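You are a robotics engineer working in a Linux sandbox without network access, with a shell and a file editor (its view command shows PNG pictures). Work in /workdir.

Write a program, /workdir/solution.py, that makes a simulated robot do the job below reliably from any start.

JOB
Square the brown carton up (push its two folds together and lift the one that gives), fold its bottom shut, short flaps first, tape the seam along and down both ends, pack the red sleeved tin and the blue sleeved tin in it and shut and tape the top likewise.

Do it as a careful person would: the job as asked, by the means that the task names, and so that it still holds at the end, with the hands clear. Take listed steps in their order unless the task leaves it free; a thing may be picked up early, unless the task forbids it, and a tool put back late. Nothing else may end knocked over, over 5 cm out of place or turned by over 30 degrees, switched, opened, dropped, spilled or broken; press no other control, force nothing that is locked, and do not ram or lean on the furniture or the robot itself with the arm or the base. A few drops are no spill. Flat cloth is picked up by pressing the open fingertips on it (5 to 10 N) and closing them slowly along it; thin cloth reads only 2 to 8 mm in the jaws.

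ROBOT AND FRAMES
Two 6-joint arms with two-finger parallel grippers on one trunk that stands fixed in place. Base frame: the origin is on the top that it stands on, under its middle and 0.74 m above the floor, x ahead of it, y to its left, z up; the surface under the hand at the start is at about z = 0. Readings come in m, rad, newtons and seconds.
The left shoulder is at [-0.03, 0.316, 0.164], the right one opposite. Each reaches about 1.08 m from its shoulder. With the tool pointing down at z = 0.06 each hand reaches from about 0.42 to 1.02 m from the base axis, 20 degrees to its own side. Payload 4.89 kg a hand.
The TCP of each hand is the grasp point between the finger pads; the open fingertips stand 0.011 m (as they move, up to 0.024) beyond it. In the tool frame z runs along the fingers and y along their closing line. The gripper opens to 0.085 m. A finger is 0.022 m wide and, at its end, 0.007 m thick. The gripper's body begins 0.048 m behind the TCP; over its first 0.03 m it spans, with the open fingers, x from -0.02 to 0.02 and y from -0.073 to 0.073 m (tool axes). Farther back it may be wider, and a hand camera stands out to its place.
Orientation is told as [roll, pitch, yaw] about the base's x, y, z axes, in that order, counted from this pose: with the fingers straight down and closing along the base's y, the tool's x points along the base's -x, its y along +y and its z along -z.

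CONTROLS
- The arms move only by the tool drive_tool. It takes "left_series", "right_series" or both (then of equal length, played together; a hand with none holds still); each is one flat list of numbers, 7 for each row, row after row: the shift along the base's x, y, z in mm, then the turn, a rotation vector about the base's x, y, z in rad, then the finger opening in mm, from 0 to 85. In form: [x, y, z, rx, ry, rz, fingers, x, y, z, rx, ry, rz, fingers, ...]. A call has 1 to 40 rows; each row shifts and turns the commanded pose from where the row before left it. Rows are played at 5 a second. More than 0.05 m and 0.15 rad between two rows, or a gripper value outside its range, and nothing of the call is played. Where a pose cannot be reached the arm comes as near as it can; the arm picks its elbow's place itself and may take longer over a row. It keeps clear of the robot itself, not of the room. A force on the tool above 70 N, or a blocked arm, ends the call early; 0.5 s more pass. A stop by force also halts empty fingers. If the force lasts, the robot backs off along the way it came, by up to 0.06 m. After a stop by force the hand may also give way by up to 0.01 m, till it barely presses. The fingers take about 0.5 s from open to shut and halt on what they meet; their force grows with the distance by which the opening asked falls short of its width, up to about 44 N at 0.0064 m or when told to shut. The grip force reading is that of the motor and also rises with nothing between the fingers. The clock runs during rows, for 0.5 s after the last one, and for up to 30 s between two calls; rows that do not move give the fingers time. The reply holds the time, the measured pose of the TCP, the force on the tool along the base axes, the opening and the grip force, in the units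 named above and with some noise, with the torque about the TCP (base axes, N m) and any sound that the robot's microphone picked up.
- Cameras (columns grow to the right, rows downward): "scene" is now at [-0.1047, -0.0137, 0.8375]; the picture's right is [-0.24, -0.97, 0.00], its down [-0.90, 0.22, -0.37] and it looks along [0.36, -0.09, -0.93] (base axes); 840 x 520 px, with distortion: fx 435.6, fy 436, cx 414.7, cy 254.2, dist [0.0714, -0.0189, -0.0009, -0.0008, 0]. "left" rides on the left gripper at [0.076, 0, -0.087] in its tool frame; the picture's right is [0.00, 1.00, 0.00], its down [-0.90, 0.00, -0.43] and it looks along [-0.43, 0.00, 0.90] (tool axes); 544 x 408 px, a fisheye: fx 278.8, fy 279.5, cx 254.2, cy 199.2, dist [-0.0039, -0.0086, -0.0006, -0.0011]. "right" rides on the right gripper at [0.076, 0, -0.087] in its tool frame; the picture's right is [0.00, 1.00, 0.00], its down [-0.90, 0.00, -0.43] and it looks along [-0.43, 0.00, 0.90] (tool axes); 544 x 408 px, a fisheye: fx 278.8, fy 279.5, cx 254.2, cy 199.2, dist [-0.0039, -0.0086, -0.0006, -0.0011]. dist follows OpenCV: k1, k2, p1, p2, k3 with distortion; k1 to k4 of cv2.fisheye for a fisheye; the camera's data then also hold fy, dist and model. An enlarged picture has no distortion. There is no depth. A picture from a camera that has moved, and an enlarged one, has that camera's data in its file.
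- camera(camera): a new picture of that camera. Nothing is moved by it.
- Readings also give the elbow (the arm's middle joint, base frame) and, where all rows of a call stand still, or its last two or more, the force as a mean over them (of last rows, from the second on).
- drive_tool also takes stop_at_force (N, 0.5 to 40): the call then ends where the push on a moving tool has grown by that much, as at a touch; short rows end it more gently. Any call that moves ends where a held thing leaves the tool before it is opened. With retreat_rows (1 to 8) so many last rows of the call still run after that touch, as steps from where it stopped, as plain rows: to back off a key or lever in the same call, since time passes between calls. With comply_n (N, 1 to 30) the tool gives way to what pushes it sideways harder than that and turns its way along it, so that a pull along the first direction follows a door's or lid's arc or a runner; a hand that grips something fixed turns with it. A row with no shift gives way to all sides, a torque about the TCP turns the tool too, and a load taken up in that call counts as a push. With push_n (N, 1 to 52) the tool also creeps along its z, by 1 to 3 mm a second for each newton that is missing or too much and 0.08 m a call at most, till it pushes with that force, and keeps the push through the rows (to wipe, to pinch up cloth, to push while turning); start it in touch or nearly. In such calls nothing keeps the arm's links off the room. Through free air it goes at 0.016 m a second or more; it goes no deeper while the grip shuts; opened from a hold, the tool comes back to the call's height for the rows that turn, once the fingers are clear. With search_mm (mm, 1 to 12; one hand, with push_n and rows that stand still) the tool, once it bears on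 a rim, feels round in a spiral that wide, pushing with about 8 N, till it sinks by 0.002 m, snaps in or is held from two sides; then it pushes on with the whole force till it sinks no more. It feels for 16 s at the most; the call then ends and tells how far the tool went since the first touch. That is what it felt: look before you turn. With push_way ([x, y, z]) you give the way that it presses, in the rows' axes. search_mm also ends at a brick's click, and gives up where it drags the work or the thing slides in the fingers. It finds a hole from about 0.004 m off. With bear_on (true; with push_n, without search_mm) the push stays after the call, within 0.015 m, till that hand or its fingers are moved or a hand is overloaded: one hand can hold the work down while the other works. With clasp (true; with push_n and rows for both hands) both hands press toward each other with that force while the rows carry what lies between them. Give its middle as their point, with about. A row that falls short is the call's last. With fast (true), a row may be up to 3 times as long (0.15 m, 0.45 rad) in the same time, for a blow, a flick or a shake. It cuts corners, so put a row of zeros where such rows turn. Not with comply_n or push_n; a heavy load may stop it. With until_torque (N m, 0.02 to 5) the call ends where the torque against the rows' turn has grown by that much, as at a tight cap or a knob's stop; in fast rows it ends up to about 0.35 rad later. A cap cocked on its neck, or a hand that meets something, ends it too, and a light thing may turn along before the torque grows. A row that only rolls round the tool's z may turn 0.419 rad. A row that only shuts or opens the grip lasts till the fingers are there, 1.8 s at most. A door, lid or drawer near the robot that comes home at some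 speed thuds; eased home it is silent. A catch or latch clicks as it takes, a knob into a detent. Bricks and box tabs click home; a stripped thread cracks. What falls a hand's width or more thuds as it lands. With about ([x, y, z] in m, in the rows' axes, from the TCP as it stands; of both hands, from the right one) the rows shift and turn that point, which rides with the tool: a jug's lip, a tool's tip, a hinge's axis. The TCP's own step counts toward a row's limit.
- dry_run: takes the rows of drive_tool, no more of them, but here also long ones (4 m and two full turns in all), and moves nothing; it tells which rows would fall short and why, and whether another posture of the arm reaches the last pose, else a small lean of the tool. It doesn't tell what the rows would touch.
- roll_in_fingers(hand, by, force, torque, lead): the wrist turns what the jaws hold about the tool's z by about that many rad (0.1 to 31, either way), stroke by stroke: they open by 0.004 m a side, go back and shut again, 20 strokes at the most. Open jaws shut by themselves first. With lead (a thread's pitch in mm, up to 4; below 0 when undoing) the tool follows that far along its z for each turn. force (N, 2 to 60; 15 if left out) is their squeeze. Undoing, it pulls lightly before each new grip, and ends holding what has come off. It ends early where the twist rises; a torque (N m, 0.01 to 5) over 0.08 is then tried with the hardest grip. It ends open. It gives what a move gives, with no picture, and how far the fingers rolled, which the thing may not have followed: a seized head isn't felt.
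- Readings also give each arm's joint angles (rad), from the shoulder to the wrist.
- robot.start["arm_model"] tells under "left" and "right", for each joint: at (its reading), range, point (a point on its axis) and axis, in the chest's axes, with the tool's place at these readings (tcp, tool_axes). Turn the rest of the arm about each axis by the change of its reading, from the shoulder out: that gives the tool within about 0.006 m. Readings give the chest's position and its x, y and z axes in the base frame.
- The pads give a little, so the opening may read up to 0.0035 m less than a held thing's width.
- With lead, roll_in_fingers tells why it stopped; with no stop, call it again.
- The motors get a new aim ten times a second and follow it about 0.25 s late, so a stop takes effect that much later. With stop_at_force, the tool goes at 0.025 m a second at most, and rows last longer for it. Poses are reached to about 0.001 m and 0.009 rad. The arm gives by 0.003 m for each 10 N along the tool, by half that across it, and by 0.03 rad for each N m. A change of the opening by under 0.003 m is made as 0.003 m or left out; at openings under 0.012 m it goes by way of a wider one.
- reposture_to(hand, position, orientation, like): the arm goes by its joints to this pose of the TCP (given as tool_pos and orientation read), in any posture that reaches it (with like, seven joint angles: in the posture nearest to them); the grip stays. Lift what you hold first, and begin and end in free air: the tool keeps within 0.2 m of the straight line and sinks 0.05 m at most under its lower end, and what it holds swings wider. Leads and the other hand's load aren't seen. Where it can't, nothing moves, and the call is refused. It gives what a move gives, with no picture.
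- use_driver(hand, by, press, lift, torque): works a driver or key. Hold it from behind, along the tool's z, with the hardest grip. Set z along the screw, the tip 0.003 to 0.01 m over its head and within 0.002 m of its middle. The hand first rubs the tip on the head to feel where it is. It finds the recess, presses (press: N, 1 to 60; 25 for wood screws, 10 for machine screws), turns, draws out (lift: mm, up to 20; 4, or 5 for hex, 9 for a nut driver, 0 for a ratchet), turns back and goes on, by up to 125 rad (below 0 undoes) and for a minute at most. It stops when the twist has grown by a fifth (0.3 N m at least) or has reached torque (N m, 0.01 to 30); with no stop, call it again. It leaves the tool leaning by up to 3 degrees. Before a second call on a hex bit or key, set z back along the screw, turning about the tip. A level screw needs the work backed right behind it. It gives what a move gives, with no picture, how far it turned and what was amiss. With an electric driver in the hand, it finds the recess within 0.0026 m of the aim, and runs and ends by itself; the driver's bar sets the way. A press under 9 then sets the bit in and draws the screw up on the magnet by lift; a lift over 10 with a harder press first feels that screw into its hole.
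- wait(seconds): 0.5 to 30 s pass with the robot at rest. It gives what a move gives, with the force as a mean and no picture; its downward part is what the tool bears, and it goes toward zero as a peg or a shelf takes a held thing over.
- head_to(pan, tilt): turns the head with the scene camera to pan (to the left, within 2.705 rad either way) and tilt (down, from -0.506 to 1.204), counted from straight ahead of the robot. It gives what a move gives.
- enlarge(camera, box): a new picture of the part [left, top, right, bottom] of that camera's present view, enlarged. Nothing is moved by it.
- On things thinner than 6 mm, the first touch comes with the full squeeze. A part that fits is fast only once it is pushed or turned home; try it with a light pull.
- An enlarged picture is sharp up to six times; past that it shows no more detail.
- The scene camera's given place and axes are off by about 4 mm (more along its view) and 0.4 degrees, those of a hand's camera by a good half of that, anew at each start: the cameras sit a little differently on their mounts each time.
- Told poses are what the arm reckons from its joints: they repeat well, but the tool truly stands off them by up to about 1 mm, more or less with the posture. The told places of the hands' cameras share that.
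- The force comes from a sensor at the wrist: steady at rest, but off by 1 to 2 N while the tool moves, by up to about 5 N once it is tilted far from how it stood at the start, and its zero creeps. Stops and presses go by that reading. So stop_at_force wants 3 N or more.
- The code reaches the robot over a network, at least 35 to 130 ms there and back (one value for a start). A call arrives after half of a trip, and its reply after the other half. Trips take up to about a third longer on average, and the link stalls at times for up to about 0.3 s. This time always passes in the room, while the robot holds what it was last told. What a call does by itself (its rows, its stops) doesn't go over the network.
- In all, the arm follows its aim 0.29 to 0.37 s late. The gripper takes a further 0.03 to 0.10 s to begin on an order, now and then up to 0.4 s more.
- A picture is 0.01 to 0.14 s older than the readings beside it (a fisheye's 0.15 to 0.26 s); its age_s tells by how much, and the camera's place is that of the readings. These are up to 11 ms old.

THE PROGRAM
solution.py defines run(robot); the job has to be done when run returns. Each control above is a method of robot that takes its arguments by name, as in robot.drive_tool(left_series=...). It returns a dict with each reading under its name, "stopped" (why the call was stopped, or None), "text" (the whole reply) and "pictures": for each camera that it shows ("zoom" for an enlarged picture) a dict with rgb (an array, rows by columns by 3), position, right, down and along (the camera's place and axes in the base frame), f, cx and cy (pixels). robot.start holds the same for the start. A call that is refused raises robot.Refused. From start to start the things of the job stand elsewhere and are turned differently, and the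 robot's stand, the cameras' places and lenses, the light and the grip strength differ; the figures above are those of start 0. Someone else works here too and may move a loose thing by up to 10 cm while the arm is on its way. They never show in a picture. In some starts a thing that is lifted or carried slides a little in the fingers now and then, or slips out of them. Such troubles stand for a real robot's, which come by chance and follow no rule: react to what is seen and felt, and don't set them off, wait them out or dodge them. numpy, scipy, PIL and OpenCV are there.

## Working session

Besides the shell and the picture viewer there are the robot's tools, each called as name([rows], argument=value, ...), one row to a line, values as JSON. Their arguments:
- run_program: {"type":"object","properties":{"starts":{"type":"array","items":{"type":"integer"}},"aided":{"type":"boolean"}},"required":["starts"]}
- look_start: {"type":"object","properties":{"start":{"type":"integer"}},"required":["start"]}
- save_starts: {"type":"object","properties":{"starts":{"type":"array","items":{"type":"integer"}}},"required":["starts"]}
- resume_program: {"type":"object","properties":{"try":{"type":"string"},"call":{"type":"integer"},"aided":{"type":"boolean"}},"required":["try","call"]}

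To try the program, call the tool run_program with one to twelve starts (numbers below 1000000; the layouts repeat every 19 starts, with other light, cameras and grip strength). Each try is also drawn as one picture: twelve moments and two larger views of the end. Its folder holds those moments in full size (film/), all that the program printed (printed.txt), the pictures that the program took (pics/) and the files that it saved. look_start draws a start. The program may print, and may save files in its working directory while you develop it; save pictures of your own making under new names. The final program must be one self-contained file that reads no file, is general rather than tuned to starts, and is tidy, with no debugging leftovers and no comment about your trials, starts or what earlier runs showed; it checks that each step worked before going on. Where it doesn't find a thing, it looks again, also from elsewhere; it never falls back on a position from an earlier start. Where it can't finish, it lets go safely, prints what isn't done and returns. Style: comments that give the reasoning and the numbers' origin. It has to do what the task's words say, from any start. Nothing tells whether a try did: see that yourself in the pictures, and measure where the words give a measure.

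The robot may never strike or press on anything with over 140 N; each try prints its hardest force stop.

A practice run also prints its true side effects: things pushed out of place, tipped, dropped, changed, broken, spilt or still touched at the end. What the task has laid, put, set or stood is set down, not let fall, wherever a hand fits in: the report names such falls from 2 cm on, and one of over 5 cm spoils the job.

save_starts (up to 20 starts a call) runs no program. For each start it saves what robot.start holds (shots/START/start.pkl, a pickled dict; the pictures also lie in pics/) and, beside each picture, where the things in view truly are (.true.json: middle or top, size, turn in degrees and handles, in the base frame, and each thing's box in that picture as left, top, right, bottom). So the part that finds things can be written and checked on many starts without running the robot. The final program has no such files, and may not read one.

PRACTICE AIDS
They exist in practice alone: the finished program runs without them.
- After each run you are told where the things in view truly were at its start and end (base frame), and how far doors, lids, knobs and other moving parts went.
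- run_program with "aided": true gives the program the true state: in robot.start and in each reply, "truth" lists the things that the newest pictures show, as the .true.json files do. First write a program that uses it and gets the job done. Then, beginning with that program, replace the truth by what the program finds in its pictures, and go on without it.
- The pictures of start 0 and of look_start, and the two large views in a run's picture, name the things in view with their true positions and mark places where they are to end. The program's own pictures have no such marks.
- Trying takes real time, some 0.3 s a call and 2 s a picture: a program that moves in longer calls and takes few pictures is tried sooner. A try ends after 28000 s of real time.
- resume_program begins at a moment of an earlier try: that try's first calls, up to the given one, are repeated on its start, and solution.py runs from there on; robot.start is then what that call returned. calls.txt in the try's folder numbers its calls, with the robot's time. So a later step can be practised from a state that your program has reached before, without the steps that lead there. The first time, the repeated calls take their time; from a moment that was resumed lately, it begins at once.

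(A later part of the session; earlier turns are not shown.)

```bash
cd /workdir; sed -n 680,1000p src/e_job.py
```

```text
        cell.drive({arm: [raised(tool, sunk) for tool in poses[1:-1]]}, 0.012, 0.05, settle=True)
        cell.drive({arm: poses[-1:]}, 0.02)

    def box_is_placed(self, moves_of):
        ground = self.box.ground()
        return is_near(ground, self.taping_site, 0.025, 10) and self.will_do(ground, self.taping_site, lambda: moves_of(self.box))

    def steer(self):
        """Slide the standing box to the taping site, or half way there if no hand has room for all of it."""
        cell, box, goal = self.cell, self.box, self.taping_site
        if box.upper_end in box.flat_ends:   # no flap stands up to take it by
            return self.clasp(self.plan.rolling(box, Y, 0, goal))
        try:
            move = self.plan.steering(box, goal)
        except Trouble:
            goal = blend(box.ground(), goal, 0.5)
            move = self.plan.steering(box, goal)
        cell.begin(move)
        self.check_in_place()
        self.pinch(move)
        self.set_box(box.but(frame=goal @ inverse(box.ground()) @ box.frame), box)
        cell.play([move], 2, -1, 0.01, 0.06)
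        cell.grip(move.arm, 0.02)
        cell.play([move], -1, None, 0.02)

    def pinch(self, move):
        """Go to a move's second pose and grip a flap there; in two steps, so that the box is not jerked."""
        self.cell.play([move], 1, 2, 0.008, guard=6)
        self.cell.grip(move.arm, 0.012)
        self.cell.grip(move.arm, SHUT)
        if not 0.001 < move.arm.width < 0.007:
            raise Trouble("the fingers missed the flap")

    # ---- squaring and turning

    def square(self):
        """Push the folds together, lift the one that gives, and fold it past square so that it stays."""
        cell, left, right = self.cell, self.left, self.right
        flat, first = (self.box.frame @ inverse(lying_box(np.eye(4)).frame), self.box.angle) if self.box else (self.places["carton"], 2)
        slide = 0 if self.box else self.plan.squaring_site(flat, self.taping_site)[0][1]   # a carton that has stayed half open is finished where it is
        slid = flat @ pose(X * slide)

        def arc(frame, start, end, gap, lift):
            return [giving_fold_hand(frame, angle, gap, lift) for angle in sweep(start, end, 5)]

        fixed, giving = self.plan.together(*self.plan.squaring(flat, slide, first))
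        cell.begin(fixed, giving)
        self.check_in_place()
        cell.drive({left: [fixed_fold_hand(flat, 0.012)], right: arc(flat, first, first, 0.012, -0.0007)}, 0.008, guard=15, settle=True)
        unloaded, box = right.force, lying_box(slid)
        self.set_box(box, *[box.but(angle=angle) for angle in range(84, 10, -6)])
        cell.drive({left: [fixed_fold_hand(flat, -0.002)], right: arc(flat, first, first, -0.002, -0.0007)}, 0.002, settle=True)
        if first < 15:   # from about 12 N on, the fold rises with the fingertips
            cell.press(right, -flat[:3, 0], 16, 0.0004, unloaded)
            squeeze = (right.aim - giving_fold_hand(flat, first, 0, -0.0007))[:3, 3] @ flat[:3, 0]
            cell.drive({right: arc(flat, first, 15, squeeze, -0.0007)}, 0.003, settle=True)
            if (right.force - unloaded) @ flat[:3, 0] < 5:
                raise Trouble("the fingertips slipped off the fold")
        start = np.clip(first, 30, 75)
        cell.drive({right: arc(flat, start, max(start, 60), -0.002, 0.001)}, 0.008)
        cell.drive({left: [fixed_fold_hand(slid, -0.002)], right: [pose((slid - flat)[:3, 3]) @ right.aim]}, 0.008)
        # The left fingers lean out of the rising wall's way; then the right ones, which now sit in the
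        # notch of their fold, hold the box down alone.
        cell.drive({left: [fixed_fold_hand(slid, 0.003, 0.0095, 25)], right: arc(slid, max(start, 65), 90, 0, -0.001)}, 0.012)
        cell.drive({right: arc(slid, 90, 90, 0, -0.005)}, 0.002)
        cell.drive({left: [fixed_fold_hand(slid, 0.015, 0.012, 25), *fixed.poses[-2:]]}, 0.015)
        cell.fold_back(left)
        # The creases spring back by about 45 degrees, less the longer they are held.
        cell.drive({right: [giving_fold_hand(slid, angle, 0, -0.004 * (135 - angle) / 45) for angle in sweep(95, 135, 5)]}, 0.01)
        cell.wait(5)
        cell.drive({right: arc(slid, 130, 80, 0, 0.001) + arc(slid, 80, 80, 0.02, 0.04)}, 0.012)

    def roll(self, axis, sense, start, end):
        """Roll the box a quarter turn, on its way to `end`; if there is more room for that, shift it to `start` first."""
        is_away = (np.abs(shift_to(self.box, axis, start)) > [0.012, 0.012, 5]).any()
        ways = [(sense, end), (0, start)][:1 + is_away]
        self.clasp(self.plan.best(ways, lambda way: self.plan.rolling(self.box, axis, *way), "to clasp the box")[1])

    def clasp(self, pair):
        """Take the box between both hands and carry it through their moves."""
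        cell, box = self.cell, self.box
        cell.begin(*pair)
        self.check_in_place()
        cell.play(pair, 1, 2, 0.02, settle=True)
        turner = max(pair, key=lambda move: move.opening)
        arm, pivot = turner.arm, cell.other(turner.arm)
        outward = unit((turner.poses[1] - turner.poses[2])[:3, 3])
        unloaded, untwisted, apart_force = arm.force, arm.torque, arm.force - pivot.force
        cell.play(pair, 2, 3, 0.003, settle=True)
        if (arm.force - pivot.force - apart_force) @ outward / 2 < 1.5:
            raise Trouble("the hands missed the box")
        # On one fingertip alone the box would lag far behind the turn, so the hand tilts until both bear.
        tips, axis, tilts = fingertip(arm.aim[:3, :3], turner.opening, -outward), np.cross(arm.aim[:3, 1], outward), []
        while len(tilts) < 8 and len(set(tilts)) < 2:
            push = arm.force - unloaded
            tipping = (arm.torque - untwisted - np.cross(arm.aim[:3, :3] @ tips, push)) @ axis
            if abs(tipping) < 0.04 + 0.012 * abs(push @ outward):   # 0.04 N m is the sensor's noise
                break
            tilts.append(0.7 * np.sign(tipping))
            cell.drive({arm: [placed(tips, apply(arm.aim, tips), turn(axis, tilts[-1]) @ arm.aim[:3, :3])]}, settle=True)
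        turner.poses = list(turner.poses @ inverse(turner.poses[2]) @ arm.aim)
        self.set_box(box.but(frame=pair[0].way), box)
        for first, last, step in ((3, -3, 0.015), (-3, -1, 0.005), (-1, None, 0.02)):
            cell.play(pair, first, last, step)

    def stand_bottom_up(self):
        self.roll(X, -1, self.rolling_site.frame, half_way(self.rolling_site, self.taping_site))

    def lay_on_end(self):
        self.roll(Y, self.sense * np.sign(self.box.frame[:3, 0] @ self.turning_site[:3, 0]), self.turning_site, self.turning_site)

    def stand_upright(self):
        self.roll(Y, np.sign(self.box.frame[2, 0]), self.turning_site, self.turning_site)

    # ---- flaps

    def fold_short_flaps(self):
        """Fold the short flaps well past flat; they spring back to about 65 degrees."""
        cell, box, pair = self.cell, self.box, self.plan.short_folding(self.box)
        cell.begin(*pair)
        self.check_in_place()
        cell.play(pair, 1, 2, 0.008, guard=6)
        self.set_box(box.but(folded=(65, 65, 0, 0)), box)
        cell.play(pair, 2, -3, 0.005, guard=20)   # a crease takes less than 10 N
        cell.wait(2)
        cell.play(pair, -3, None, 0.015)

    def fold_long_flaps(self):
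        """Fold the long flaps over the short ones; they spring back to about 52 degrees.

        A long flap would jam on the edge of a short one that stands up, so the right hand holds both
        short flaps down until a long one covers them. Its crease takes more force than the table's
        friction holds, so the left hand pinches that flap and turns it, which also keeps the box in place.
        """
        cell, box, left, right = self.cell, self.box, self.left, self.right
        pinch, hold, first, second = self.plan.long_folding(box)
        cell.begin(pinch, hold)
        self.check_in_place()
        self.pinch(pinch)
        cell.drive({right: [raised(hold.poses[1], 0.045)]}, 0.02)
        cell.lower(right, hold.poses[1], 15)
        self.shapes = [box.but(folded=box.folded[:2] + (52, 52))]
        cell.play([pinch], 2, -3, 0.006, 0.07)
        cell.play([hold], 0, 1, 0.02)
        for move in first, second:
            cell.begin(move, staying=cell.other(move.arm))
            unloaded = move.arm.force
            cell.play([move], 1, 2, 0.02)
            cell.play([move], 2, -3, 0.005, guard=15)
            cell.press(move.arm, -Z, 10, 0.0003, unloaded)
            if move is first:
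                cell.play([pinch], -3, -1, 0.006, 0.07)
                cell.grip(left, 0.02)
                cell.play([pinch], -1, None, 0.015)
        cell.play([first, second], -3, None, 0.015)

    # ---- tape

    def tape(self):
        """One strip up the near end wall, along the seam and down the far end wall, cut there."""
        cell, box, left, right = self.cell, self.box, self.left, self.right
        ground, top, spot = box.ground(), box.top(), self.places["gun"]
        wall, over = OUTER[0] + ROLLER_RADIUS, top + ROLLER_RADIUS
        ahead = self.plan.taping(box)[1]
        grip = self.pick(left, "gun", [TAPING_GRIP])
        self.lift(left, "gun", grip)

        def tool(along, height, tilt, push=0 * Z):
            """The tool pose for the roller there, advanced by as much as arm and grip give under `push`."""
            gun = ground @ gun_pose(along, height, tilt)
            lever, push = apply(gun, ROLLER) - apply(gun, grip[:3, 3]), ground[:3, :3] @ push
            return pose(0.0003 * push + 0.04 * np.cross(np.cross(lever, push), lever)) @ gun @ grip

        def roller():
            return apply(inverse(ground) @ left.tool @ inverse(grip), ROLLER)

        def stroke(way, *stations):
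            """Roll through stations (along, height, tilt, force), pressing that way; return the aim's last offset."""
            offset, direction = np.eye(4), ground[:3, :3] @ way
            for *where, force in stations:
                goal = tool(*where, force * way)
                cell.drive({left: [offset @ goal]}, 0.005, settle=True)
                cell.press(left, direction, force, (goal - tool(*where))[:3, 3] @ direction / force, unloaded)
                offset = pose((left.aim - goal)[:3, 3])
            return offset

        def hold_down(move):
            free = right.force
            cell.drive({right: [raised(move.poses[1], -0.004)]}, 0.008, settle=True)
            cell.press(right, -Z, 16, 0.0003, free)

        cell.begin(ahead)
        self.check_in_place()
        hold_down(ahead)
        cell.travel(left, tool(-wall - 0.04, top - LEG, START_TILT), staying=right)
        grip = self.eyes.grip_on_gun(left, grip)
        self.held["left"] = "gun", grip, spot
        if not is_near(grip, TAPING_GRIP, 0.012, 10):   # farther, and the pads are no longer full on the handle
            raise Trouble("the gun has slid in the fingers")
        behind = self.plan.taping(box, grip)[2]
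        cell.drive({left: [tool(-wall - 0.015, top - LEG - 0.002, START_TILT)]}, 0.008, settle=True)
        self.shapes = [box.but(folded=box.folded[:2] + (angle, angle)) for angle in (90, 52)]
        unloaded, cell.heard = left.force, ""
        # The tape takes from 4 N on. The grip bears 0.9 N m, which sets the forces that go with each tilt.
        stroke(X, *[(-wall, top - depth, START_TILT, 5.7) for depth in (LEG + 0.002, 0.03, 0.006)])
        ground = ground @ pose(X * (roller()[0] + wall - 0.002))   # where the wall was felt; the pads gave 2 mm
        cell.drive({left: [tool(-wall + 0.009, over + 0.004, START_TILT), tool(-0.095, over + 0.004, START_TILT)]}, 0.003)
        offset = stroke(-Z, (-0.095, over, START_TILT, 11), (-0.07, over, START_TILT + 5, 11))
        if "rip" not in cell.heard:
            raise Trouble("no tape is coming off the roll")
        grip = pose(-X * offset[2, 3]) @ grip   # the hand sits that much nearer the nose than it seemed
        cell.play([ahead], 0, 1, 0.02)
        cell.fold_back(right)
        offset = stroke(-Z, (-0.05, over, 16, 11), (-0.02, over, 24, 10), (0.02, over, 32, 9), (0.06, over, 40, 8))
        cell.blocks["box"] = box.body()
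        cell.begin(behind, staying=left)
        hold_down(behind)
        # Pushed down on the edge, the roller would wedge there and shove the box, so it goes round it free.
        cell.drive({left: [offset @ tool(0.098, over, END_TILT, -7 * Z), tool(wall - 0.007, over - 0.003, END_TILT),
                           tool(wall + 0.001, over - 0.009, END_TILT), tool(wall + 0.002, top - 0.012, END_TILT)]}, 0.004)
        offset = stroke(-X, *[(wall, top - depth, END_TILT, 5.5) for depth in (0.012, 0.03, LEG)])
        for tilt in sweep(46, CUT_TILT, 2):   # standing the gun up brings its blade to the tape
            cell.drive({left: [offset @ tool(wall, top - LEG, tilt, -4.7 * X)]}, 0.005, 0.03)
            if "snap" in cell.heard:
                break
        cell.drive({left: [tool(wall + 0.03, top - LEG, tilt)]}, 0.008)
        cell.play([behind], 0, 1, 0.02)
        cell.blocks["box"] = box.blocks()
        self.put(left, spot)

    # ---- packing

    def pack(self, name, corner):
        """Lay a tin lengthwise in one half of the box."""
        cell, left = self.cell, self.left
        above, inside, aside, down, *shove = self.plan.packing(self.box, corner).poses
        self.lift(left, name, self.pick(left, name, PACKING_GRIPS))
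        cell.travel(left, above)
        self.check_in_place()
        cell.drive({left: [inside, aside]}, 0.008, 0.05, guard=8)
        cell.lower(left, down, 12)
        self.open(left, left.width + 0.008)
        cell.drive({left: [aside]}, 0.015)
        if name == TINS[0]:   # only with this one against the wall is there room for the fingers round the other
            cell.grip(left, SHUT)
            cell.drive({left: shove}, 0.008, 0.04, guard=10)
        cell.drive({left: [inside, above]}, 0.015, 0.08)

    # ---- the whole

    def steps(self):
        """Each step's name and stages. A stage is a test and the action that makes it hold; the last one is the step itself."""
        tins = (lambda: all(map(self.is_parked, TINS))), self.park_tins
        gun = (lambda: is_near(self.places["gun"], self.gun_spot, 0.015, 10) and self.gun_home is not None), self.fetch_gun
        gun_back = (lambda: is_near(self.places["gun"], self.gun_home, 0.03, 18)), self.return_gun
        gun_aside = (lambda: self.gun_stays and gun[0]() or gun_back[0]()), self.return_gun

        def at_site(name, moves_of, holds, action):
            return name, tins, (partial(self.box_is_placed, moves_of), self.steer), gun, (holds, action)

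        def closing(name, end):
            return [at_site(f"fold the {name}'s short flaps", self.plan.closing, lambda: min(self.box.folded[:2]) > 45, self.fold_short_flaps),
                    at_site(f"fold the {name}'s long flaps", self.plan.long_folding, lambda: min(self.box.folded[2:]) > 40, self.fold_long_flaps),
                    at_site(f"tape the {name}", self.plan.taping, lambda: end in self.box.shut, self.tape)]

        def packing(name, corner):
            return at_site(f"pack the {name}", lambda box: [self.plan.packing(box, corner)], lambda: name in self.packed, partial(self.pack, name, corner))

        return [("square the carton", tins, (self.carton_is_placed, self.drag_carton), (lambda: self.box and self.box.angle > 80, self.square)),
                ("stand it bottom up", tins, (lambda: self.box.upper_end == -1, self.stand_bottom_up)),
                *closing("bottom", -1),
                ("turn the box over", tins, gun_aside, (lambda: self.box.upper_end > -1, self.lay_on_end), (lambda: self.box.upper_end == 1, self.stand_upright)),
                packing("red tin", 1), packing("blue tin", -1),
                *closing("top", 1),
                ("put the tape gun back", gun_back)]

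    def accomplish(self, stages):
        """Act on the first stage that does not hold and look at the outcome, until the last one holds.

        A preparation that will not come right is left at that: the step may have room all the same.
        """
        tries = Counter()
        while not stages[-1][0]():
            action = next((action for holds, action in stages if tries[action] < TRIES and not holds()), None)
            if action is None:
                raise Trouble(f"it did not work in {TRIES} tries")
            tries[action] += 1
            self.attempt(action)

    def attempt(self, action):
        """Act and look at the outcome. After a mishap in either, let go and look again."""
        for _ in range(TRIES):
            try:
                action()
                return self.look_around()
            except (Trouble, self.cell.robot.Refused) as trouble:
                print(f"Letting go and looking again: {trouble}.")
                action = self.let_go
        raise Trouble("the mishaps do not end")


def run(robot):
    job = Job(robot)
    steps = job.steps()
    try:
        job.survey()
        job.choose_sites()
        while steps:
            job.accomplish(steps[0][1:])
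            print(f"Done: {steps.pop(0)[0]}.")
    except (Trouble, robot.Refused) as trouble:
        print(f"Giving up: {trouble}. Not done: {', '.join(step[0] for step in steps)}.")
        with suppress(Trouble, robot.Refused):
            job.let_go()
            job.cell.fold_back(*job.cell.arms)
```

```bash
cd /workdir; export OMP_NUM_THREADS=1; cat /tmp/k1.py; python dev/build.py dev >/dev/null; (python /tmp/s1.py 6 5 > /tmp/o1.txt 2>&1 &) ; python /tmp/s1.py 14 13 > /tmp/o2.txt 2>&1; sleep 5; cut -c1-200 /tmp/o1.txt | awk 'NR<=7 || (NR>=16 && NR<=22)'; cut -c1-200 /tmp/o2.txt | awk 'NR<=7 || (NR>=16 && NR<=22)'
```

```text
import sys; sys.path.insert(0,'/workdir/dev')
from see import *
import kmock
from itertools import product
X,Y,Z=np.eye(3)
def cell_for(k):
    rob=kmock.Rob(k); c=S.Cell(rob); places,bench,c.clutter=pickle.load(open('/workdir/dev/surv/%d.pkl'%k,'rb')); c.blocks['bench']=bench; return c,places
if __name__=='__main__':
  for k,site in((16,(0.28,0,45)),(0,(0.26,-0.05,45)),(6,(0.26,-0.14,45)),(4,(0.28,-0.09,45))):
    c,places=cell_for(k); P=S.Planner(c)
    for up in(0,1):
        box=S.Box(S.on_table(*site)@S.pose(0*Z,S.turn(X,180))) if not up else S.Box(S.on_table(*site),(-1,))
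        ground,top=box.ground(),box.top()
        for arm in c.arms:
          for side,end in product((1,-1),(1,-1)):
            hinge=ground@S.pose([0,side*0.075,top-0.004]); o=''
            for lean,cam in product((45,55,70),(1,-1)):
                grip=S.pose([end*0.088,side*0.002,0.05],S.leaning(end*X,lean,cam*X))
                poses=[hinge@S.pose(0*Z,S.turn(X,side*a))@grip for a in S.sweep(0,42,7)]
                m=S.Move([S.drawn_back(poses[0],0.06),*poses])
                holds=[ground@S.touching(np.array([0,-side*0.03,top-0.004]),S.leaning(-side*Y,l,cm*Y),S.OPEN,-Z) for l,cm in product((0,5),(-1,1))]
                holds=[S.Move([S.raised(h,0.11),h]) for h in holds]
                with P.supposing(box=box.body(*[([0,s*0.075,top],[0.1,0.004,0.075]) for s in(1,-1)])):
                    r=c.rate(arm,[m],0.03,work='box',beside=S.NO_LOAD)[0]
                    r2=c.rate(c.other(arm),holds,S.OPEN,work='box',beside=m.balls).max() if r>0 else -1
                o+=' %d/%d:%s'%(lean,cam,'-' if min(r,r2)<=0 else '%.0f'%(min(r,r2)*1000))
            if ':-' in o and o.count(':-')==6: continue
            print(k,up,arm.side,'side',side,'end',end,o)
NAMES='base shoulder upper elbow fore w1 w2 w3 links fingers cam block'.split()
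def why(c,arm,poses,opening,load=S.NO_LOAD,work=None):
    q,ok=arm.solve(np.array(poses)); out=[]
    if not ok.all(): return 'unreach%d'%np.argmin(ok)
    _,A,B=arm.shape(q,opening)
    own=3*(S.segment_distance(A[:,S.PAIR_A],B[:,S.PAIR_A],A[:,S.PAIR_B],B[:,S.PAIR_B])-S.RADII[S.PAIR_A]-S.RADII[S.PAIR_B]-S.PAIR_GAP)
    i,k=np.unravel_index(own.argmin(),own.shape); out.append((own.min(),'%s-%s@%d'%(NAMES[S.PAIR_A[k]],NAMES[S.PAIR_B[k]],i)))
    lim=np.minimum(q-S.JOINT_LOW,S.JOINT_HIGH-q)*0.2; i,k=np.unravel_index(lim.argmin(),lim.shape); out.append((lim.min(),'j%d@%d'%(k+1,i)))
    balls,_=arm.body(q,opening,load); part=np.concatenate([S.BALL_PART,np.full(len(load),S.FINGERS)])
    def add(r,n):
        r=np.where(part>1,r,9); i,k=np.unravel_index(r.argmin(),r.shape); out.append((r.min(),'%s-%s@%d'%(NAMES[part[k]] if k<len(S.BALL_PART) else 'load',n,i)))
    f=0.01*(part==S.FINGERS)
    add(c.room_at(balls,list(c.blocks))+f,'clutter'); add(np.where(f>0,9,balls[...,2]-balls[...,3]+0.01),'table')
    add((S.segment_distance(balls[...,None,:3],balls[...,None,:3],S.POST_FROM,S.POST_TO)-S.POST_RADII).min(-1)-balls[...,3],'post')
    for n,bs in c.blocks.items():
        for b in bs:
            d=S.block_distance(balls[...,:3],*b)-balls[...,3]
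            add(np.where((part==S.LINKS)|(part==S.FINGERS),9,d+0.01) if n==work else d+f,n)
    if np.abs(np.diff(q,axis=0)).max(initial=0)>2.5: out.append((-1,'jump'))
    return ' '.join('%s:%.0f'%(n,r*1000) for r,n in sorted(out)[:2])
14 W (320 -18 55.0) 267 1
   (194 -80 -68.0) 0 fl35 t1 w2-upper@6:1 links-post@2:2 | upper-carton@3:24 j3@1:28 the arms have no room to roll the box
   (221 -60 -76.0) 0.04 fl44 t-99 cam-clutter@5:-0 block-carton@5:24 | w1-base@1:13 j3@1:19 roll 11 steer 21
   (221 -80 -76.0) 0 fl46 t-99 cam-clutter@5:-0 w2-upper@6:19 | w1-base@1:12 j3@1:19 roll 14 steer 21
   (221 -40 -76.0) 0.04 fl43 t-99 cam-clutter@5:-0 j3@6:21 | w1-base@1:17 j3@1:20 roll 20 steer 21
   (221 -40 -76.0) 0.08 fl35 t-99 links-clutter@1:4 block-carton@5:24 | upper-carton@4:16 w1-base@1:17 roll 5 steer 21
   (180 -60 -68.0) 0.04 fl50 t-99 links-post@5:-2 cam-clutter@5:12 | upper-carton@4:13 j3@1:23 the arms have no room to roll the box
13 W (320 -18 55.0) 279 1
   (194 -60 -68.0) 0.04 fl50 t3 cam-clutter@5:3 links-post@5:10 | upper-carton@4:26 j3@1:28 roll 1 steer 21
   (221 -40 -76.0) 0.04 fl49 t-99 cam-clutter@5:-0 j3@6:21 | w1-base@1:17 j3@1:20 roll 21 steer 21
   (221 -40 -76.0) 0.08 fl52 t-99 links-clutter@1:4 block-carton@5:24 | upper-carton@4:16 w1-base@1:17 roll 5 steer 21
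   (180 -60 -68.0) 0.04 fl50 t-99 links-post@5:-2 cam-clutter@5:12 | upper-carton@4:13 j3@1:23 the arms have no room to roll the box
   (180 -80 -68.0) 0 fl35 t-99 links-post@2:-10 w2-upper@6:-3 | upper-carton@3:11 j3@1:22 the arms have no room to roll the box
   (194 -60 -68.0) 0.08 fl61 t-99 links-post@2:11 links-clutter@1:23 | upper-carton@4:11 j3@1:28 roll 1 steer 21
```

```bash
cd /workdir; python - <<'E'
import json,glob
for k in (5,6,13,14,2):
    seen={}
    for f in glob.glob(f'shots/{k}/pics/*.true.json'):
        d=json.load(open(f))
        for t in (d if isinstance(d,list) else d.get('things',d)):
            seen[t['name']]=t
    print(k)
    for n,t in seen.items():
        print('  ',n,{a:t[a] for a in t if a in('middle','top','size','turn','turn_deg')})
    break
E
```

```text
5
   brown carton {'size': [0.2, 0.101, 0.004]}
   red sleeved tin {'size': [0.057, 0.117, 0.042]}
   brown carton inside {'top': [0.265, -0.265, 0.079], 'size': [0.188, 0.138]}
   blue sleeved tin {'size': [0.057, 0.117, 0.042]}
   round pie tin {'size': [0.1, 0.1, 0.045]}
   leaflet {'size': [0.42, 0.193, 0.265]}
   brown carton back top flap {}
   brown carton left top flap {}
   end handle {'size': [0.032, 0.096, 0.017]}
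   brown carton front top flap {}
   red tape gun {'size': [0.307, 0.125, 0.058]}
   brown carton back wall {}
   brown carton left wall {}
   thumb nut {'size': [0.025, 0.024, 0.027]}
```

```bash
cd /workdir; cut -c1-170 /tmp/o1.txt; python - <<'E'
import json,glob
H={}
for k in range(19):
    for f in glob.glob(f'shots/{k}/pics/*.true.json'):
        d=json.load(open(f))
        for t in (d if isinstance(d,list) else d.get('things',d)):
            if 'size' in t and len(t['size'])==3 and 'carton' not in t['name']:
                c=t.get('middle') or t.get('centre') or t.get('center') or t.get('top')
                H.setdefault(t['name'],{})[k]=(t['size'][2],[v for a,v in t.items() if a not in('name','size','box')][:1])
for n,h in H.items(): print(n,len(h),list(h.values())[0])
E
```

```text
red sleeved tin 19 (0.042, [[0.139, 0.017, 0.021]])
blue sleeved tin 19 (0.042, [[0.326, 0.025, 0.021]])
leaflet 19 (0.265, [[0.551, -0.326, 0.133]])
red tape gun 12 (0.058, [[0.21, -0.597, 0.029]])
round pie tin 17 (0.045, [[0.565, 0.055, 0.023]])
thumb nut 15 (0.027, [[0.231, 0.145, 0.018]])
end handle 18 (0.017, [[0.375, 0.157, 0.009]])
tack pin 15 (0.04, [[0.274, 0.2, 0.025]])
flat strap 2 (0.002, [[0.466, 0.75, 0.015]])
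```

```bash
cd /workdir; export OMP_NUM_THREADS=1; cat /tmp/o1.txt | cut -c1-170 | head -8; pkill -f s1.py; python - <<'E'
exec(open('/tmp/ed1.py').read())
sub('b_arm.py','CLUTTER_HEIGHT = 0.06 ','CLUTTER_HEIGHT = 0.045')
E
grep -n CLUTTER_HEIGHT src/*.py | cut -c1-150; python dev/build.py dev >/dev/null; sed -i 's/\[:14\]/[:6]/' /tmp/s1.py; (timeout 500 python -u /tmp/s1.py 6 5 > /tmp/o1.txt 2>&1 &) ; time timeout 500 python -u /tmp/s1.py 14 13 > /tmp/o2.txt 2>&1; sleep 15; cut -c1-200 /tmp/o1.txt /tmp/o2.txt
```

```text
6 W (305 -130 55.0) 199 0
   (289 -140 -90.0) 0 fl25 t-99 cam-clutter@5:-0 block-carton@5:24 | w1-base@1:-2 upper-carton@3:5 roll 9 steer 30
   (262 -120 -83.0) -0.04 fl0 t-99 links-clutter@5:-14 block-carton@5:24 | upper-carton@3:11 j3@1:21 roll 5 steer 25
   (289 -140 -90.0) -0.08 fl0 t-99 links-clutter@5:-14 block-carton@5:24 | w1-base@1:-2 upper-carton@3:5 the arms have no room to roll the box
   (289 -140 -90.0) -0.12 fl0 t-99 links-clutter@5:-14 block-carton@5:24 | w1-base@1:-2 upper-carton@3:5 the arms have no room to roll the box
   (262 -120 -83.0) 0 fl5 t-99 links-clutter@5:-14 block-carton@5:24 | upper-carton@3:11 j3@1:21 roll 12 steer 30
   (289 -140 -90.0) -0.04 fl0 t-99 links-clutter@5:-14 block-carton@5:24 | w1-base@1:-2 upper-carton@3:5 roll 8 steer 30
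   (262 -120 -83.0) -0.08 fl0 t-99 links-clutter@5:-14 w1-base@6:18 | upper-carton@3:11 j3@1:21 the arms have no room to roll the box
src/b_arm.py:154:CLUTTER_HEIGHT = 0.045  # other things on the bench, leaflets apart, are no taller
src/b_arm.py:166:    for x, y, z, radius in balls[balls[:, 2] - balls[:, 3] < CLUTTER_HEIGHT]:
src/b_arm.py:167:        across = max(0.012, np.sqrt(radius ** 2 - max(z - CLUTTER_HEIGHT, 0) ** 2))
src/b_arm.py:197:        room = np.hypot(map_value(self.clutter, centres), np.maximum(centres[..., 2] - CLUTTER_HEIGHT, 0))
6 W (305 -130 55.0) 199 0
   (262 -120 -83.0) -0.04 fl0 t-99 fingers-clutter@4:-2 block-carton@5:24 | upper-carton@3:11 j3@1:21 roll 5 steer 25
   (262 -120 -83.0) 0 fl5 t-99 links-clutter@5:1 block-carton@5:24 | upper-carton@3:11 j3@1:21 roll 12 steer 30
   (262 -120 -83.0) -0.08 fl0 t-99 fingers-clutter@4:-2 w1-base@6:18 | upper-carton@3:11 j3@1:21 the arms have no room to roll the box
   (289 -140 -90.0) -0.12 fl0 t-99 fingers-clutter@4:-2 block-carton@5:24 | w1-base@1:-2 upper-carton@3:5 the arms have no room to roll the box
   (289 -140 -90.0) -0.04 fl0 t-99 links-clutter@5:1 block-carton@5:24 | w1-base@1:-2 upper-carton@3:5 roll 21 steer 30
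   (289 -140 -90.0) -0.08 fl0 t-99 fingers-clutter@4:-2 block-carton@5:24 | w1-base@1:-2 upper-carton@3:5 the arms have no room to roll the box
14 W (305 -18 45.0) 267 4
   (221 -40 -76.0) 0.04 fl43 t13 links-clutter@1:13 j3@6:21 | w1-base@1:17 j3@1:20 roll 21 steer 25
   (221 -80 -76.0) 0 fl46 t4 cam-clutter@5:15 w2-upper@6:19 | w1-base@1:12 j3@1:19 roll 14 steer 25
   (221 -60 -76.0) 0.04 fl44 t2 cam-clutter@5:15 block-carton@5:24 | w1-base@1:13 j3@1:19 roll 9 steer 25
   (194 -80 -68.0) 0 fl35 t1 w2-upper@6:1 links-post@2:2 | upper-carton@3:24 j3@1:28 the arms have no room to roll the box
   (221 -40 -76.0) 0.08 fl35 t-99 links-clutter@1:13 block-carton@5:24 | upper-carton@4:16 w1-base@1:17 roll 5 steer 25
   (180 -60 -68.0) 0.04 fl50 t-99 links-post@5:-2 cam-clutter@5:23 | upper-carton@4:13 j3@1:23 the arms have no room to roll the box
13 W (305 -18 45.0) 279 2
   (221 -40 -76.0) 0.04 fl49 t13 links-clutter@1:13 j3@6:21 | w1-base@1:17 j3@1:20 roll 21 steer 25
   (194 -60 -68.0) 0.04 fl50 t6 links-post@5:10 cam-clutter@5:17 | upper-carton@4:26 j3@1:28 roll 1 steer 30
   (221 -40 -76.0) 0.08 fl52 t-99 links-clutter@1:13 block-carton@5:24 | upper-carton@4:16 w1-base@1:17 roll 2 steer 30
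   (180 -60 -68.0) 0.04 fl50 t-99 links-post@5:-2 cam-clutter@5:23 | upper-carton@4:13 j3@1:23 the arms have no room to roll the box
   (180 -80 -68.0) 0 fl35 t-99 links-post@2:-10 w2-upper@6:-3 | upper-carton@3:11 j3@1:22 the arms have no room to roll the box
   (194 -60 -68.0) 0.08 fl61 t-99 links-post@2:11 block-carton@5:24 | upper-carton@4:11 j3@1:28 roll 1 steer 32
real	0m16.113s
user	0m14.589s
sys	0m1.267s
```

```bash
cd /workdir; export OMP_NUM_THREADS=1; cat /tmp/o1.txt | tail -7 | cut -c1-170; python - <<'E'
exec(open('/tmp/ed1.py').read())
sub('b_arm.py','CLUTTER_HEIGHT = 0.045  # other things on the bench, leaflets apart, are no taller','CLUTTER_HEIGHT = 0.035   # of trays and the like on the bench; moves keep more room over them where they can\nLOOSE_HEIGHT = 0.06      # the tins and the gun are no taller')
sub('b_arm.py','balls[:, 2] - balls[:, 3] < CLUTTER_HEIGHT]','balls[:, 2] - balls[:, 3] < LOOSE_HEIGHT]')
sub('b_arm.py','max(z - CLUTTER_HEIGHT, 0) ** 2))','max(z - LOOSE_HEIGHT, 0) ** 2))')
sub('c_things.py','footprint(FIXED_FOLD - 0.04, INNER[0], FLAT_HALF_WIDTH)','footprint(FIXED_FOLD - CLUTTER_HEIGHT, INNER[0], FLAT_HALF_WIDTH)') if 'FIXED_FOLD - 0.04, INNER' in open('src/c_things.py').read() else sub('e_job.py','footprint(FIXED_FOLD - 0.04, INNER[0], FLAT_HALF_WIDTH)','footprint(FIXED_FOLD - CLUTTER_HEIGHT, INNER[0], FLAT_HALF_WIDTH)')
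sub('e_job.py','''            (self.squaring_site, slide), squaring = plan.squaring_site(self.places["carton"], self.taping_site, plan.squaring_sites())
''','''            (self.squaring_site, slide), squaring = plan.squaring_site(flat, self.taping_site, plan.squaring_sites())
            if least_room(*squaring) < ENOUGH:   # search more finely round there
                nearby = shifted(self.squaring_site, np.array(list(product(sweep(-0.012, 0.012, 0.006), sweep(-0.012, 0.012, 0.006), sweep(-4, 4, 2)))))
                (self.squaring_site, slide), squaring = plan.squaring_site(flat, self.taping_site, nearby)
''')
sub('e_job.py','plan, gun = self.plan, self.places["gun"]\n        with plan.supposing(without=["carton", *TINS]):','plan, gun, flat = self.plan, self.places["gun"], self.places["carton"]\n        with plan.supposing(without=["carton", *TINS]):')
E
grep -n "CLUTTER_HEIGHT" src/*.py | cut -c1-140; cat dev/kall.sh; cat dev/kmock.py
```

```text
5 W (365 -74 55.0) 265 4
   (262 -100 -83.0) 0 fl30 t6 links-clutter@5:15 block-carton@5:24 | w1-base@1:13 j3@1:19 roll 16 steer 18
   (262 -80 -83.0) 0 fl10 t3 links-clutter@5:3 block-carton@5:24 | w1-base@1:8 j3@1:19 roll 20 steer 18
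   (262 -80 -83.0) 0.04 fl39 t1 links-clutter@1:10 block-carton@5:24 | w1-base@1:8 j3@1:19 roll 11 steer 18
   (235 -100 -76.0) 0 fl15 t1 links-clutter@5:15 block-carton@5:24 | upper-carton@3:20 j3@1:25 roll 12 steer 18
   (262 -100 -83.0) -0.04 fl0 t1 links-clutter@5:1 block-carton@5:24 | w1-base@1:13 j3@1:19 roll 22 steer 18
   (207 -100 -68.0) 0 fl5 t-99 links-post@5:8 links-clutter@5:15 | upper-carton@3:20 j3@1:34 roll 2 steer 18
src/b_arm.py:154:CLUTTER_HEIGHT = 0.035   # of trays and the like on the bench; moves keep more room over them where they can
src/b_arm.py:198:        room = np.hypot(map_value(self.clutter, centres), np.maximum(centres[..., 2] - CLUTTER_HEIGHT, 0))
src/e_job.py:248:        room = np.minimum(room, self.floor_room(ends, footprint(FIXED_FOLD - CLUTTER_HEIGHT, INNER[0], FLAT_HALF_WIDTH), ["
#!/bin/bash
cd /workdir; L=${@:-0 1 3 4 5 6 7 8 9 10 11 12 13 14 15 16 17 18}
echo $L | tr ' ' '\n' | OMP_NUM_THREADS=1 xargs -P2 -n1 python dev/kmock.py 2>&1 | sort -n | sed 's/np.float64//g' | cut -c1-${W:-400}
# kinematic mock of the whole job on true layouts: kmock.py K [K..]
import sys,time,pickle,io,contextlib,traceback
sys.path.insert(0,'/workdir/dev')
import lay, xlib
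src=''.join(open('/workdir/src/'+f).read() for f in('a_geo.py','b_arm.py','c_things.py','e_job.py'))
S=type(sys)('S'); exec(compile(src,'SRC','exec'),S.__dict__); import numpy as np
open('/tmp/SRC.py','w').write(src)
def true_map(k):
    dy,dx,th,B=lay.layout(k)
    P=np.stack(list(np.meshgrid(*[S.MAP_LOW[i]+S.MAP_STEP*np.arange(S.MAP_SHAPE[i]) for i in(0,1)],indexing='ij'))+[np.zeros(S.MAP_SHAPE)+0.003],-1)
    d=np.min([xlib.sdf(P,*b) for n,b in B.items()]+[P[...,1]-(dy-0.8),P[...,0]+0.12-dx],0)
    return np.maximum(d,0),{n:[B[n]] for n in('leaf','leaf2','wall')},th
class Rob:
    class Refused(Exception): pass
    def __init__(s,k):
        s.d=pickle.load(open(f'/workdir/shots/{k}/start.pkl','rb')); s.t=0; s.n=0; s.low=[]
        s.q={h:xlib.qof(s.d,h) for h in('left','right')}; s.M={h:xlib.fk(h,s.q[h]) for h in s.q}; s.w={h:0.085 for h in s.q}; s.start=s.reply(); s.held={}
    def reply(s):
        r=dict(s.d,text='',stopped=None,heard='rip snap')
        for h in s.q: r[h+'_tool_pos']=list(s.M[h][:3,3]); r[h+'_orientation']=xlib.rpy(s.M[h]); r[h+'_joint angles']=xlib.q7(s.q[h]); r[h+'_grip_width']=s.w[h]
        return r
    def drive_tool(s,left_series=None,right_series=None,**kw):
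        ser={h:np.reshape(v,(-1,7)) for h,v in(('left',left_series),('right',right_series)) if v is not None}; s.n+=1; s.t+=0.6; worst=(9,)
        for i in range(len(list(ser.values())[0])):
            s.t+=max(0.2,max(np.linalg.norm(v[i,:3]) for v in ser.values())/25*('stop_at_force' in kw))
            for h,v in ser.items():
                assert np.linalg.norm(v[i,:3])<=50 and np.linalg.norm(v[i,3:6])<=0.15 and 0<=v[i,6]<=85,v[i]
                s.M[h]=xlib.T(s.M[h][:3,3]+v[i,:3]/1000,xlib.Rot.from_rotvec(v[i,3:6]).as_matrix()@s.M[h][:3,:3]); s.w[h]=max(v[i,6]/1000,s.held.get(h,0))
                if v[i,6]>0: s.held.pop(h,0)
                q=xlib.ik(h,s.M[h]); c=xlib.clear(h,q,s.q['left' if h=='right' else 'right'],s.w[h])
                if np.abs(q-s.q[h]).max()>0.7: c=(-0.4,'jump%d'%np.abs(q-s.q[h]).argmax())
                s.q[h]=q; worst=min(worst,c+(h,))
        if worst[0]<0: s.low.append((s.step,[f.name for f in traceback.extract_stack() if f.filename=='SRC'][-3:-1],worst))
        return s.reply()
    def wait(s,seconds): s.t+=seconds; return s.reply()
def go(k,seed=None):
    """seed: also move one thing by 10 cm at a random approach"""
    rob=Rob(k); places,bench,clutter=pickle.load(open('/workdir/dev/surv/%d.pkl'%k,'rb')); tall={'bench':bench}
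    rng=np.random.default_rng(seed); when=[-1 if seed is None else rng.integers(0,24) if seed>=100 else seed]; notes=[]
    def disturb(name):
        when[0]-=1
        if when[0]!=-1: return
        c=job.cell
        for _ in range(500):
            a=rng.random()*6.283; step=np.array([[0.095*np.cos(a),0.095*np.sin(a),rng.uniform(-20,20)]])
            f0=job.box.frame if name=='box' else job.places[name]; mid=S.pose(S.X*S.FLAT_MIDDLE*(name=='carton')); f=S.shifted(f0@mid,step)[0]@np.linalg.inv(mid)
            pts=job.box.points() if name=='box' else S.CARTON_POINTS if name=='carton' else S.BALLS[name]
            if job.plan.floor_room([f],pts,[name]).min()>0.012:
                notes.append('MOVED %s in "%s" to %s'%(name,rob.step,np.round(f[:2,3],2).tolist()))
                if name=='box': job.set_box(job.box.but(frame=f))
                else: job.set_place(name,f)
                return f
    class Eyes:
        def __init__(s,cell): s.cell=cell
        def survey(s):
            c=s.cell; c.blocks.update(tall); c.clutter=clutter
            c.drive({a:[S.raised(a.aim,0.42-a.aim[2,3])] for a in c.arms}); c.fold_back(*c.arms)
            return places
        def loose_thing(s,name,places,arm):
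            job.set_place(name,places[name]); f=disturb(name)
            if f is None: rob.held[arm.side]=0.022 if name=='gun' else 0.057
            return places[name] if f is None else f
        def grip_on_gun(s,a,g): return g
    rooms={}
    if not hasattr(S.Cell,'begin0'): S.Cell.begin0=S.Cell.begin; S.Cell.grip0=S.Cell.grip; S.Cell.drive0=S.Cell.drive
    def begin(c,*m,**k): rooms[rob.step]=min(rooms.get(rob.step,1),*[x.room for x in m]); S.Cell.begin0(c,*m,**k)
    def grip(c,arm,op):
        fr=traceback.extract_stack()[-2].name
        if op==0 and fr=='pick': rob.held[arm.side]=0.022 if arm.opening<0.06 else 0.057
        if op==0 and fr=='pinch': rob.held[arm.side]=0.0036
        S.Cell.grip0(c,arm,op)
    def drive(c,paths,*a,**k):
        S.Cell.drive0(c,paths,*a,**k); fr=[f for f in traceback.extract_stack() if f.filename=='SRC']
        f=next((f for f in fr if f.name in('clasp','square')),None)
        if f:   # forces as if in touch
            n=drive.count[f.lineno]=drive.count.get(f.lineno,0); line=src.split('\n')[f.lineno-1]
            if 'pair, 2, 3' in line or 'squeeze, -' in line: c.right.force=c.right.force+8*S.unit((c.right.tool-c.left.tool)[:3,3])
    drive.count={}
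    S.Cell.begin=begin; S.Cell.grip=grip; S.Cell.drive=drive; S.Eyes=Eyes; S.Cell.press=lambda *a: None
    def check(j):
        if traceback.extract_stack()[-2].name!='let_go' and disturb('box' if j.box else 'carton') is not None: raise S.Trouble('moved')
    def look(j):
        j.packed|=set(j.missing())
        if seed is not None:   # things end a little off
            if j.box and j.shapes and np.abs(j.box.frame-j.shapes[0].frame).max()>1e-6 or j.box and 'carton' in j.places:
                j.box=j.box.but(frame=S.shifted(j.box.frame,rng.normal(0,[0.004,0.004,1.8])[None])[0])
            elif not j.box and j.places['carton'] is j.squaring_site: j.set_place('carton',S.shifted(j.places['carton'],rng.normal(0,[0.005,0.004,2.5])[None])[0])
        if j.box:
            j.forget('carton'); b=j.box
            if j.shapes and j.shapes[0].folded[2]>max(40,b.folded[2]+5): b=j.shapes[0]
            j.set_box(b)
            if b.folded[2]>80:
                try: j.cell.begin(j.plan.peeking(b))
                except S.Trouble: notes.append('nopeek')
                j.set_box(S.Box(b.frame,b.shut+(b.upper_end,)))
        j.cell.fold_back(*j.cell.arms)
    S.Job.check_in_place=check; S.Job.look_around=look
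    if not hasattr(S.Planner,'sliding0'): S.Planner.sliding0=S.Planner.sliding
    def sliding(p,*a):
        r=S.Planner.sliding0(p,*a)
        if not r or len(r)>8: notes.append('gunway%d'%len(r or []))
        return r
    S.Planner.sliding=sliding; S.print=lambda m: notes.append(m[30:-1]) if 'moved' not in m and 'not where' not in m else None
    job=S.Job(rob); t0=time.time(); out=''; acts=[]; a0=job.attempt
    job.attempt=lambda a: (acts.append(getattr(a,'__name__','pack')),a0(a))
    try:
        for what,step in [('survey',job.survey),('plan',job.choose_sites)]+[(s[0],S.partial(job.accomplish,s[1:])) for s in job.steps()]:
            rob.step=what
            cache='/tmp/plan%d.pkl'%k; keys='taping_site turning_site sense squaring_site rolling_site gun_spot gun_stays reserved'.split()
            if what=='plan' and seed is not None: job.__dict__.update(pickle.load(open(cache,'rb'))); job.rolling_site=S.Box(job.rolling_site); continue
            step()
            if what=='plan':
                pickle.dump({**{x:getattr(job,x) for x in keys},'rolling_site':job.rolling_site.frame},open(cache,'wb')); P=lambda f: np.round(S.table_place(f),2).tolist()
                out+=' W%s S%s T%s%+d gun%s %.0fs'%(P(job.taping_site),P(job.squaring_site)+P(job.rolling_site.frame)[1:2],P(job.turning_site),job.sense,P(job.gun_spot)+[job.gun_stays],time.time()-t0)
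        res='OK'
    except Exception as e:
        res='FAIL %s: %r %s'%(what,e,[(f.name,f.lineno) for f in traceback.extract_tb(e.__traceback__) if f.filename=='SRC'][-3:])
    go.job=job
    print(k,'' if seed is None else seed,res,'sim %.0f cpu %.0f'%(rob.t,time.time()-t0),'n%d'%len(acts),{a:acts.count(a) for a in acts if acts.count(a)>2} or '',out.replace(', ',','),list(dict.fromkeys(notes)) or '',{k[-12:]:round(v*1000) for k,v in rooms.items() if v<0.006} or '',rob.low[:1] or '',flush=True)
if __name__=='__main__':
    for k in sys.argv[1:]: go(*map(int,k.split(':')))
```

```bash
cd /workdir; export OMP_NUM_THREADS=1; python - <<'E'
exec(open('/tmp/ed1.py').read())
sub('e_job.py','''            return self.cell.choose_pair([fixed], 0.05, [giving], 0.05, "carton")''','''            self.cell.choose(self.right, [giving], 0.05, work="carton")   # the left hand leaves when the walls are upright
            return self.cell.choose(self.left, [fixed], 0.05, work="carton", beside=giving.balls[:6]), giving''') if 'choose_pair([fixed]' in open('src/e_job.py').read() else sub('c_things.py','''            return self.cell.choose_pair([fixed], 0.05, [giving], 0.05, "carton")''','''            self.cell.choose(self.right, [giving], 0.05, work="carton")   # the left hand leaves when the walls are upright
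            return self.cell.choose(self.left, [fixed], 0.05, work="carton", beside=giving.balls[:6]), giving''')
E
time dev/kall.sh
```

```text
0  OK sim 832 cpu 47 n19   W[0.32,-0.02,55.0] S[0.28,-0.06,-83.0,-0.06] T[0.33,-0.04,25.0]+1 gun[0.18,-0.2,135.0,True] 22s ['gunway24', 'gunway32']  
1  OK sim 755 cpu 18 n17   W[0.29,-0.0,45.0] S[0.3,0.14,-100.0,0.06] T[0.29,-0.0,45.0]+1 gun[0.38,-0.38,-120.0,True] 6s   
3  OK sim 791 cpu 31 n17   W[0.29,-0.0,45.0] S[0.3,-0.02,-83.0,-0.02] T[0.29,-0.0,45.0]+1 gun[0.24,-0.24,165.0,True] 17s ['gunway24']  
4  OK sim 808 cpu 21 n18   W[0.34,-0.07,45.0] S[0.32,-0.1,-90.0,-0.1] T[0.31,-0.08,5.0]+1 gun[0.24,-0.32,180.0,True] 8s ['gunway24', 'gunway16']  
5  OK sim 903 cpu 75 n21   W[0.36,-0.07,55.0] S[0.27,-0.09,-83.0,-0.09] T[0.31,-0.08,25.0]+1 gun[0.18,-0.2,135.0,False] 25s ['gunway32', 'gunway48', 'gunway0']  
6  FAIL plan: Trouble('no room to square the carton') [('choose_sites', 1390), ('squaring_site', 1001), ('best', 887)] sim 7 cpu 15 n0     
7  OK sim 805 cpu 23 n18   W[0.34,-0.07,45.0] S[0.33,-0.1,-90.0,-0.1] T[0.33,-0.08,25.0]+1 gun[0.24,-0.32,180.0,True] 11s ['gunway24']  
8  OK sim 803 cpu 21 n18   W[0.34,-0.07,45.0] S[0.33,-0.1,-90.0,-0.1] T[0.33,-0.08,25.0]+1 gun[0.24,-0.32,180.0,True] 10s ['gunway24']  
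9  OK sim 765 cpu 24 n17   W[0.29,-0.0,45.0] S[0.3,-0.02,-83.0,-0.02] T[0.29,-0.0,45.0]+1 gun[0.18,-0.22,150.0,True] 15s ['gunway16', 'gunway32']  
10  OK sim 762 cpu 22 n17   W[0.29,-0.0,45.0] S[0.3,0.08,-90.0,0.0] T[0.29,-0.0,45.0]+1 gun[0.38,-0.38,-120.0,True] 11s ['gunway16']  
11  OK sim 801 cpu 49 n18   W[0.34,-0.07,45.0] S[0.33,-0.1,-90.0,-0.1] T[0.33,-0.08,25.0]+1 gun[0.32,-0.34,-150.0,True] 11s ['gunway0']  
12  OK sim 794 cpu 26 n17   W[0.29,-0.0,45.0] S[0.3,-0.02,-83.0,-0.02] T[0.29,-0.0,45.0]+1 gun[0.24,-0.24,165.0,True] 13s ['gunway24', 'gunway40']  
13  OK sim 902 cpu 83 n21   W[0.32,-0.02,55.0] S[0.22,-0.04,-76.0,-0.08] T[0.26,-0.08,25.0]+1 gun[0.18,-0.2,135.0,False] 14s ['gunway0']  [("fold the bottom's long flaps", ['fold_long_flaps', 'play'], (-0.012, 'fingers-Ofingers', 'left'))]
14  OK sim 895 cpu 77 n21   W[0.32,-0.02,55.0] S[0.22,-0.04,-76.0,-0.08] T[0.23,-0.08,25.0]+1 gun[0.18,-0.2,135.0,False] 11s ['gunway0']  
15  OK sim 795 cpu 34 n17   W[0.29,-0.0,45.0] S[0.3,-0.02,-83.0,-0.02] T[0.29,-0.0,45.0]+1 gun[0.24,-0.24,165.0,True] 17s ['gunway24']  
16  OK sim 782 cpu 30 n17   W[0.29,-0.0,45.0] S[0.3,-0.02,-83.0,-0.02] T[0.29,-0.0,45.0]+1 gun[0.24,-0.24,165.0,True] 18s ['gunway24']  
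17  OK sim 791 cpu 29 n17   W[0.29,-0.0,45.0] S[0.3,-0.02,-83.0,-0.02] T[0.29,-0.0,45.0]+1 gun[0.24,-0.24,165.0,True] 15s ['gunway32', 'gunway24']  
18  OK sim 890 cpu 82 n21   W[0.29,-0.0,45.0] S[0.22,0.0,-76.0,-0.08] T[0.28,-0.04,25.0]+1 gun[0.18,-0.2,150.0,False] 13s ['gunway0']  
real	6m32.309s
user	11m26.632s
sys	0m23.170s
```

```bash
cd /workdir; export OMP_NUM_THREADS=1; python dev/build.py dev >/dev/null; sed -i 's/S.FIXED_FOLD-0.04/S.FIXED_FOLD-S.CLUTTER_HEIGHT/' /tmp/s1.py; timeout 500 python -u /tmp/s1.py 6 | cut -c1-200; cat > /tmp/s2.py <<'E'
import sys; sys.path.insert(0,'/tmp')
from k1 import *
k=int(sys.argv[1]); c,places=cell_for(k); P=S.Planner(c); c.blocks['gun']=S.blocks_of('gun',places['gun'])
for yaw in(-90,-86,-83,-80,-76,-72):
  for x in np.arange(0.22,0.30,0.01):
    o=''
    ys=np.arange(-0.16,-0.10,0.01); sites=[S.on_table(x,y,yaw) for y in ys]
    pairs=[P.squaring(s,0) for s in sites]
    with P.supposing(carton=[(np.array([g.way for _,g in pairs]),S.UPPER_WALL)]):
        r=np.array([c.rate(a,m,0.05,work='carton') for a,m in zip(c.arms,zip(*pairs))])
    fl=P.floor_room(sites,S.footprint(S.FIXED_FOLD-S.CLUTTER_HEIGHT,0.1,0.125),['mounts'])
    f2=P.floor_room(sites,S.footprint(S.FIXED_FOLD-0.02,S.GIVING_FOLD+0.02,0.125),['mounts'])
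    a=np.array([*r,fl,f2])*1000
    if a.min(0).max()>0: print(yaw,'%.2f'%x,' | '.join('%.2f '%y+'/'.join('%.0f'%v for v in col) for y,col in zip(ys,a.T) if col.min()>0))
E
python /tmp/s2.py 6
```

```text
6 W (305 -130 55.0) 199 0
   (262 -120 -83.0) -0.04 fl0 t-99 fingers-clutter@4:-2 block-carton@5:24 | upper-carton@3:11 j3@1:21 roll 5 steer 25
   (262 -120 -83.0) 0 fl10 t-99 links-clutter@5:11 block-carton@5:24 | upper-carton@3:11 j3@1:21 roll 12 steer 30
   (262 -120 -83.0) -0.08 fl0 t-99 fingers-clutter@4:-2 w1-base@6:18 | upper-carton@3:11 j3@1:21 the arms have no room to roll the box
   (289 -140 -90.0) -0.12 fl0 t-99 fingers-clutter@4:-2 block-carton@5:24 | w1-base@1:-2 upper-carton@3:5 the arms have no room to roll the box
   (289 -140 -90.0) -0.04 fl0 t-99 fingers-clutter@5:8 block-carton@5:24 | w1-base@1:-2 upper-carton@3:5 roll 21 steer 30
   (289 -140 -90.0) -0.08 fl0 t-99 fingers-clutter@4:-2 block-carton@5:24 | w1-base@1:-2 upper-carton@3:5 the arms have no room to roll the box
-86 0.28 -0.12 11/2/15/22 | -0.11 8/8/5/20
-86 0.29 -0.14 19/1/19/13 | -0.13 14/7/19/13 | -0.12 11/13/15/12 | -0.11 11/18/5/12
-83 0.27 -0.12 11/1/11/18 | -0.11 8/8/5/16
-83 0.28 -0.13 13/6/24/9 | -0.12 11/12/15/9 | -0.11 8/18/5/9
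-83 0.29 -0.15 24/5/15/1 | -0.14 19/11/15/1 | -0.13 14/17/14/0
-80 0.26 -0.12 11/0/10/15
-80 0.27 -0.13 12/4/20/6 | -0.12 11/11/10/6
-76 0.26 -0.13 12/5/10/0
```

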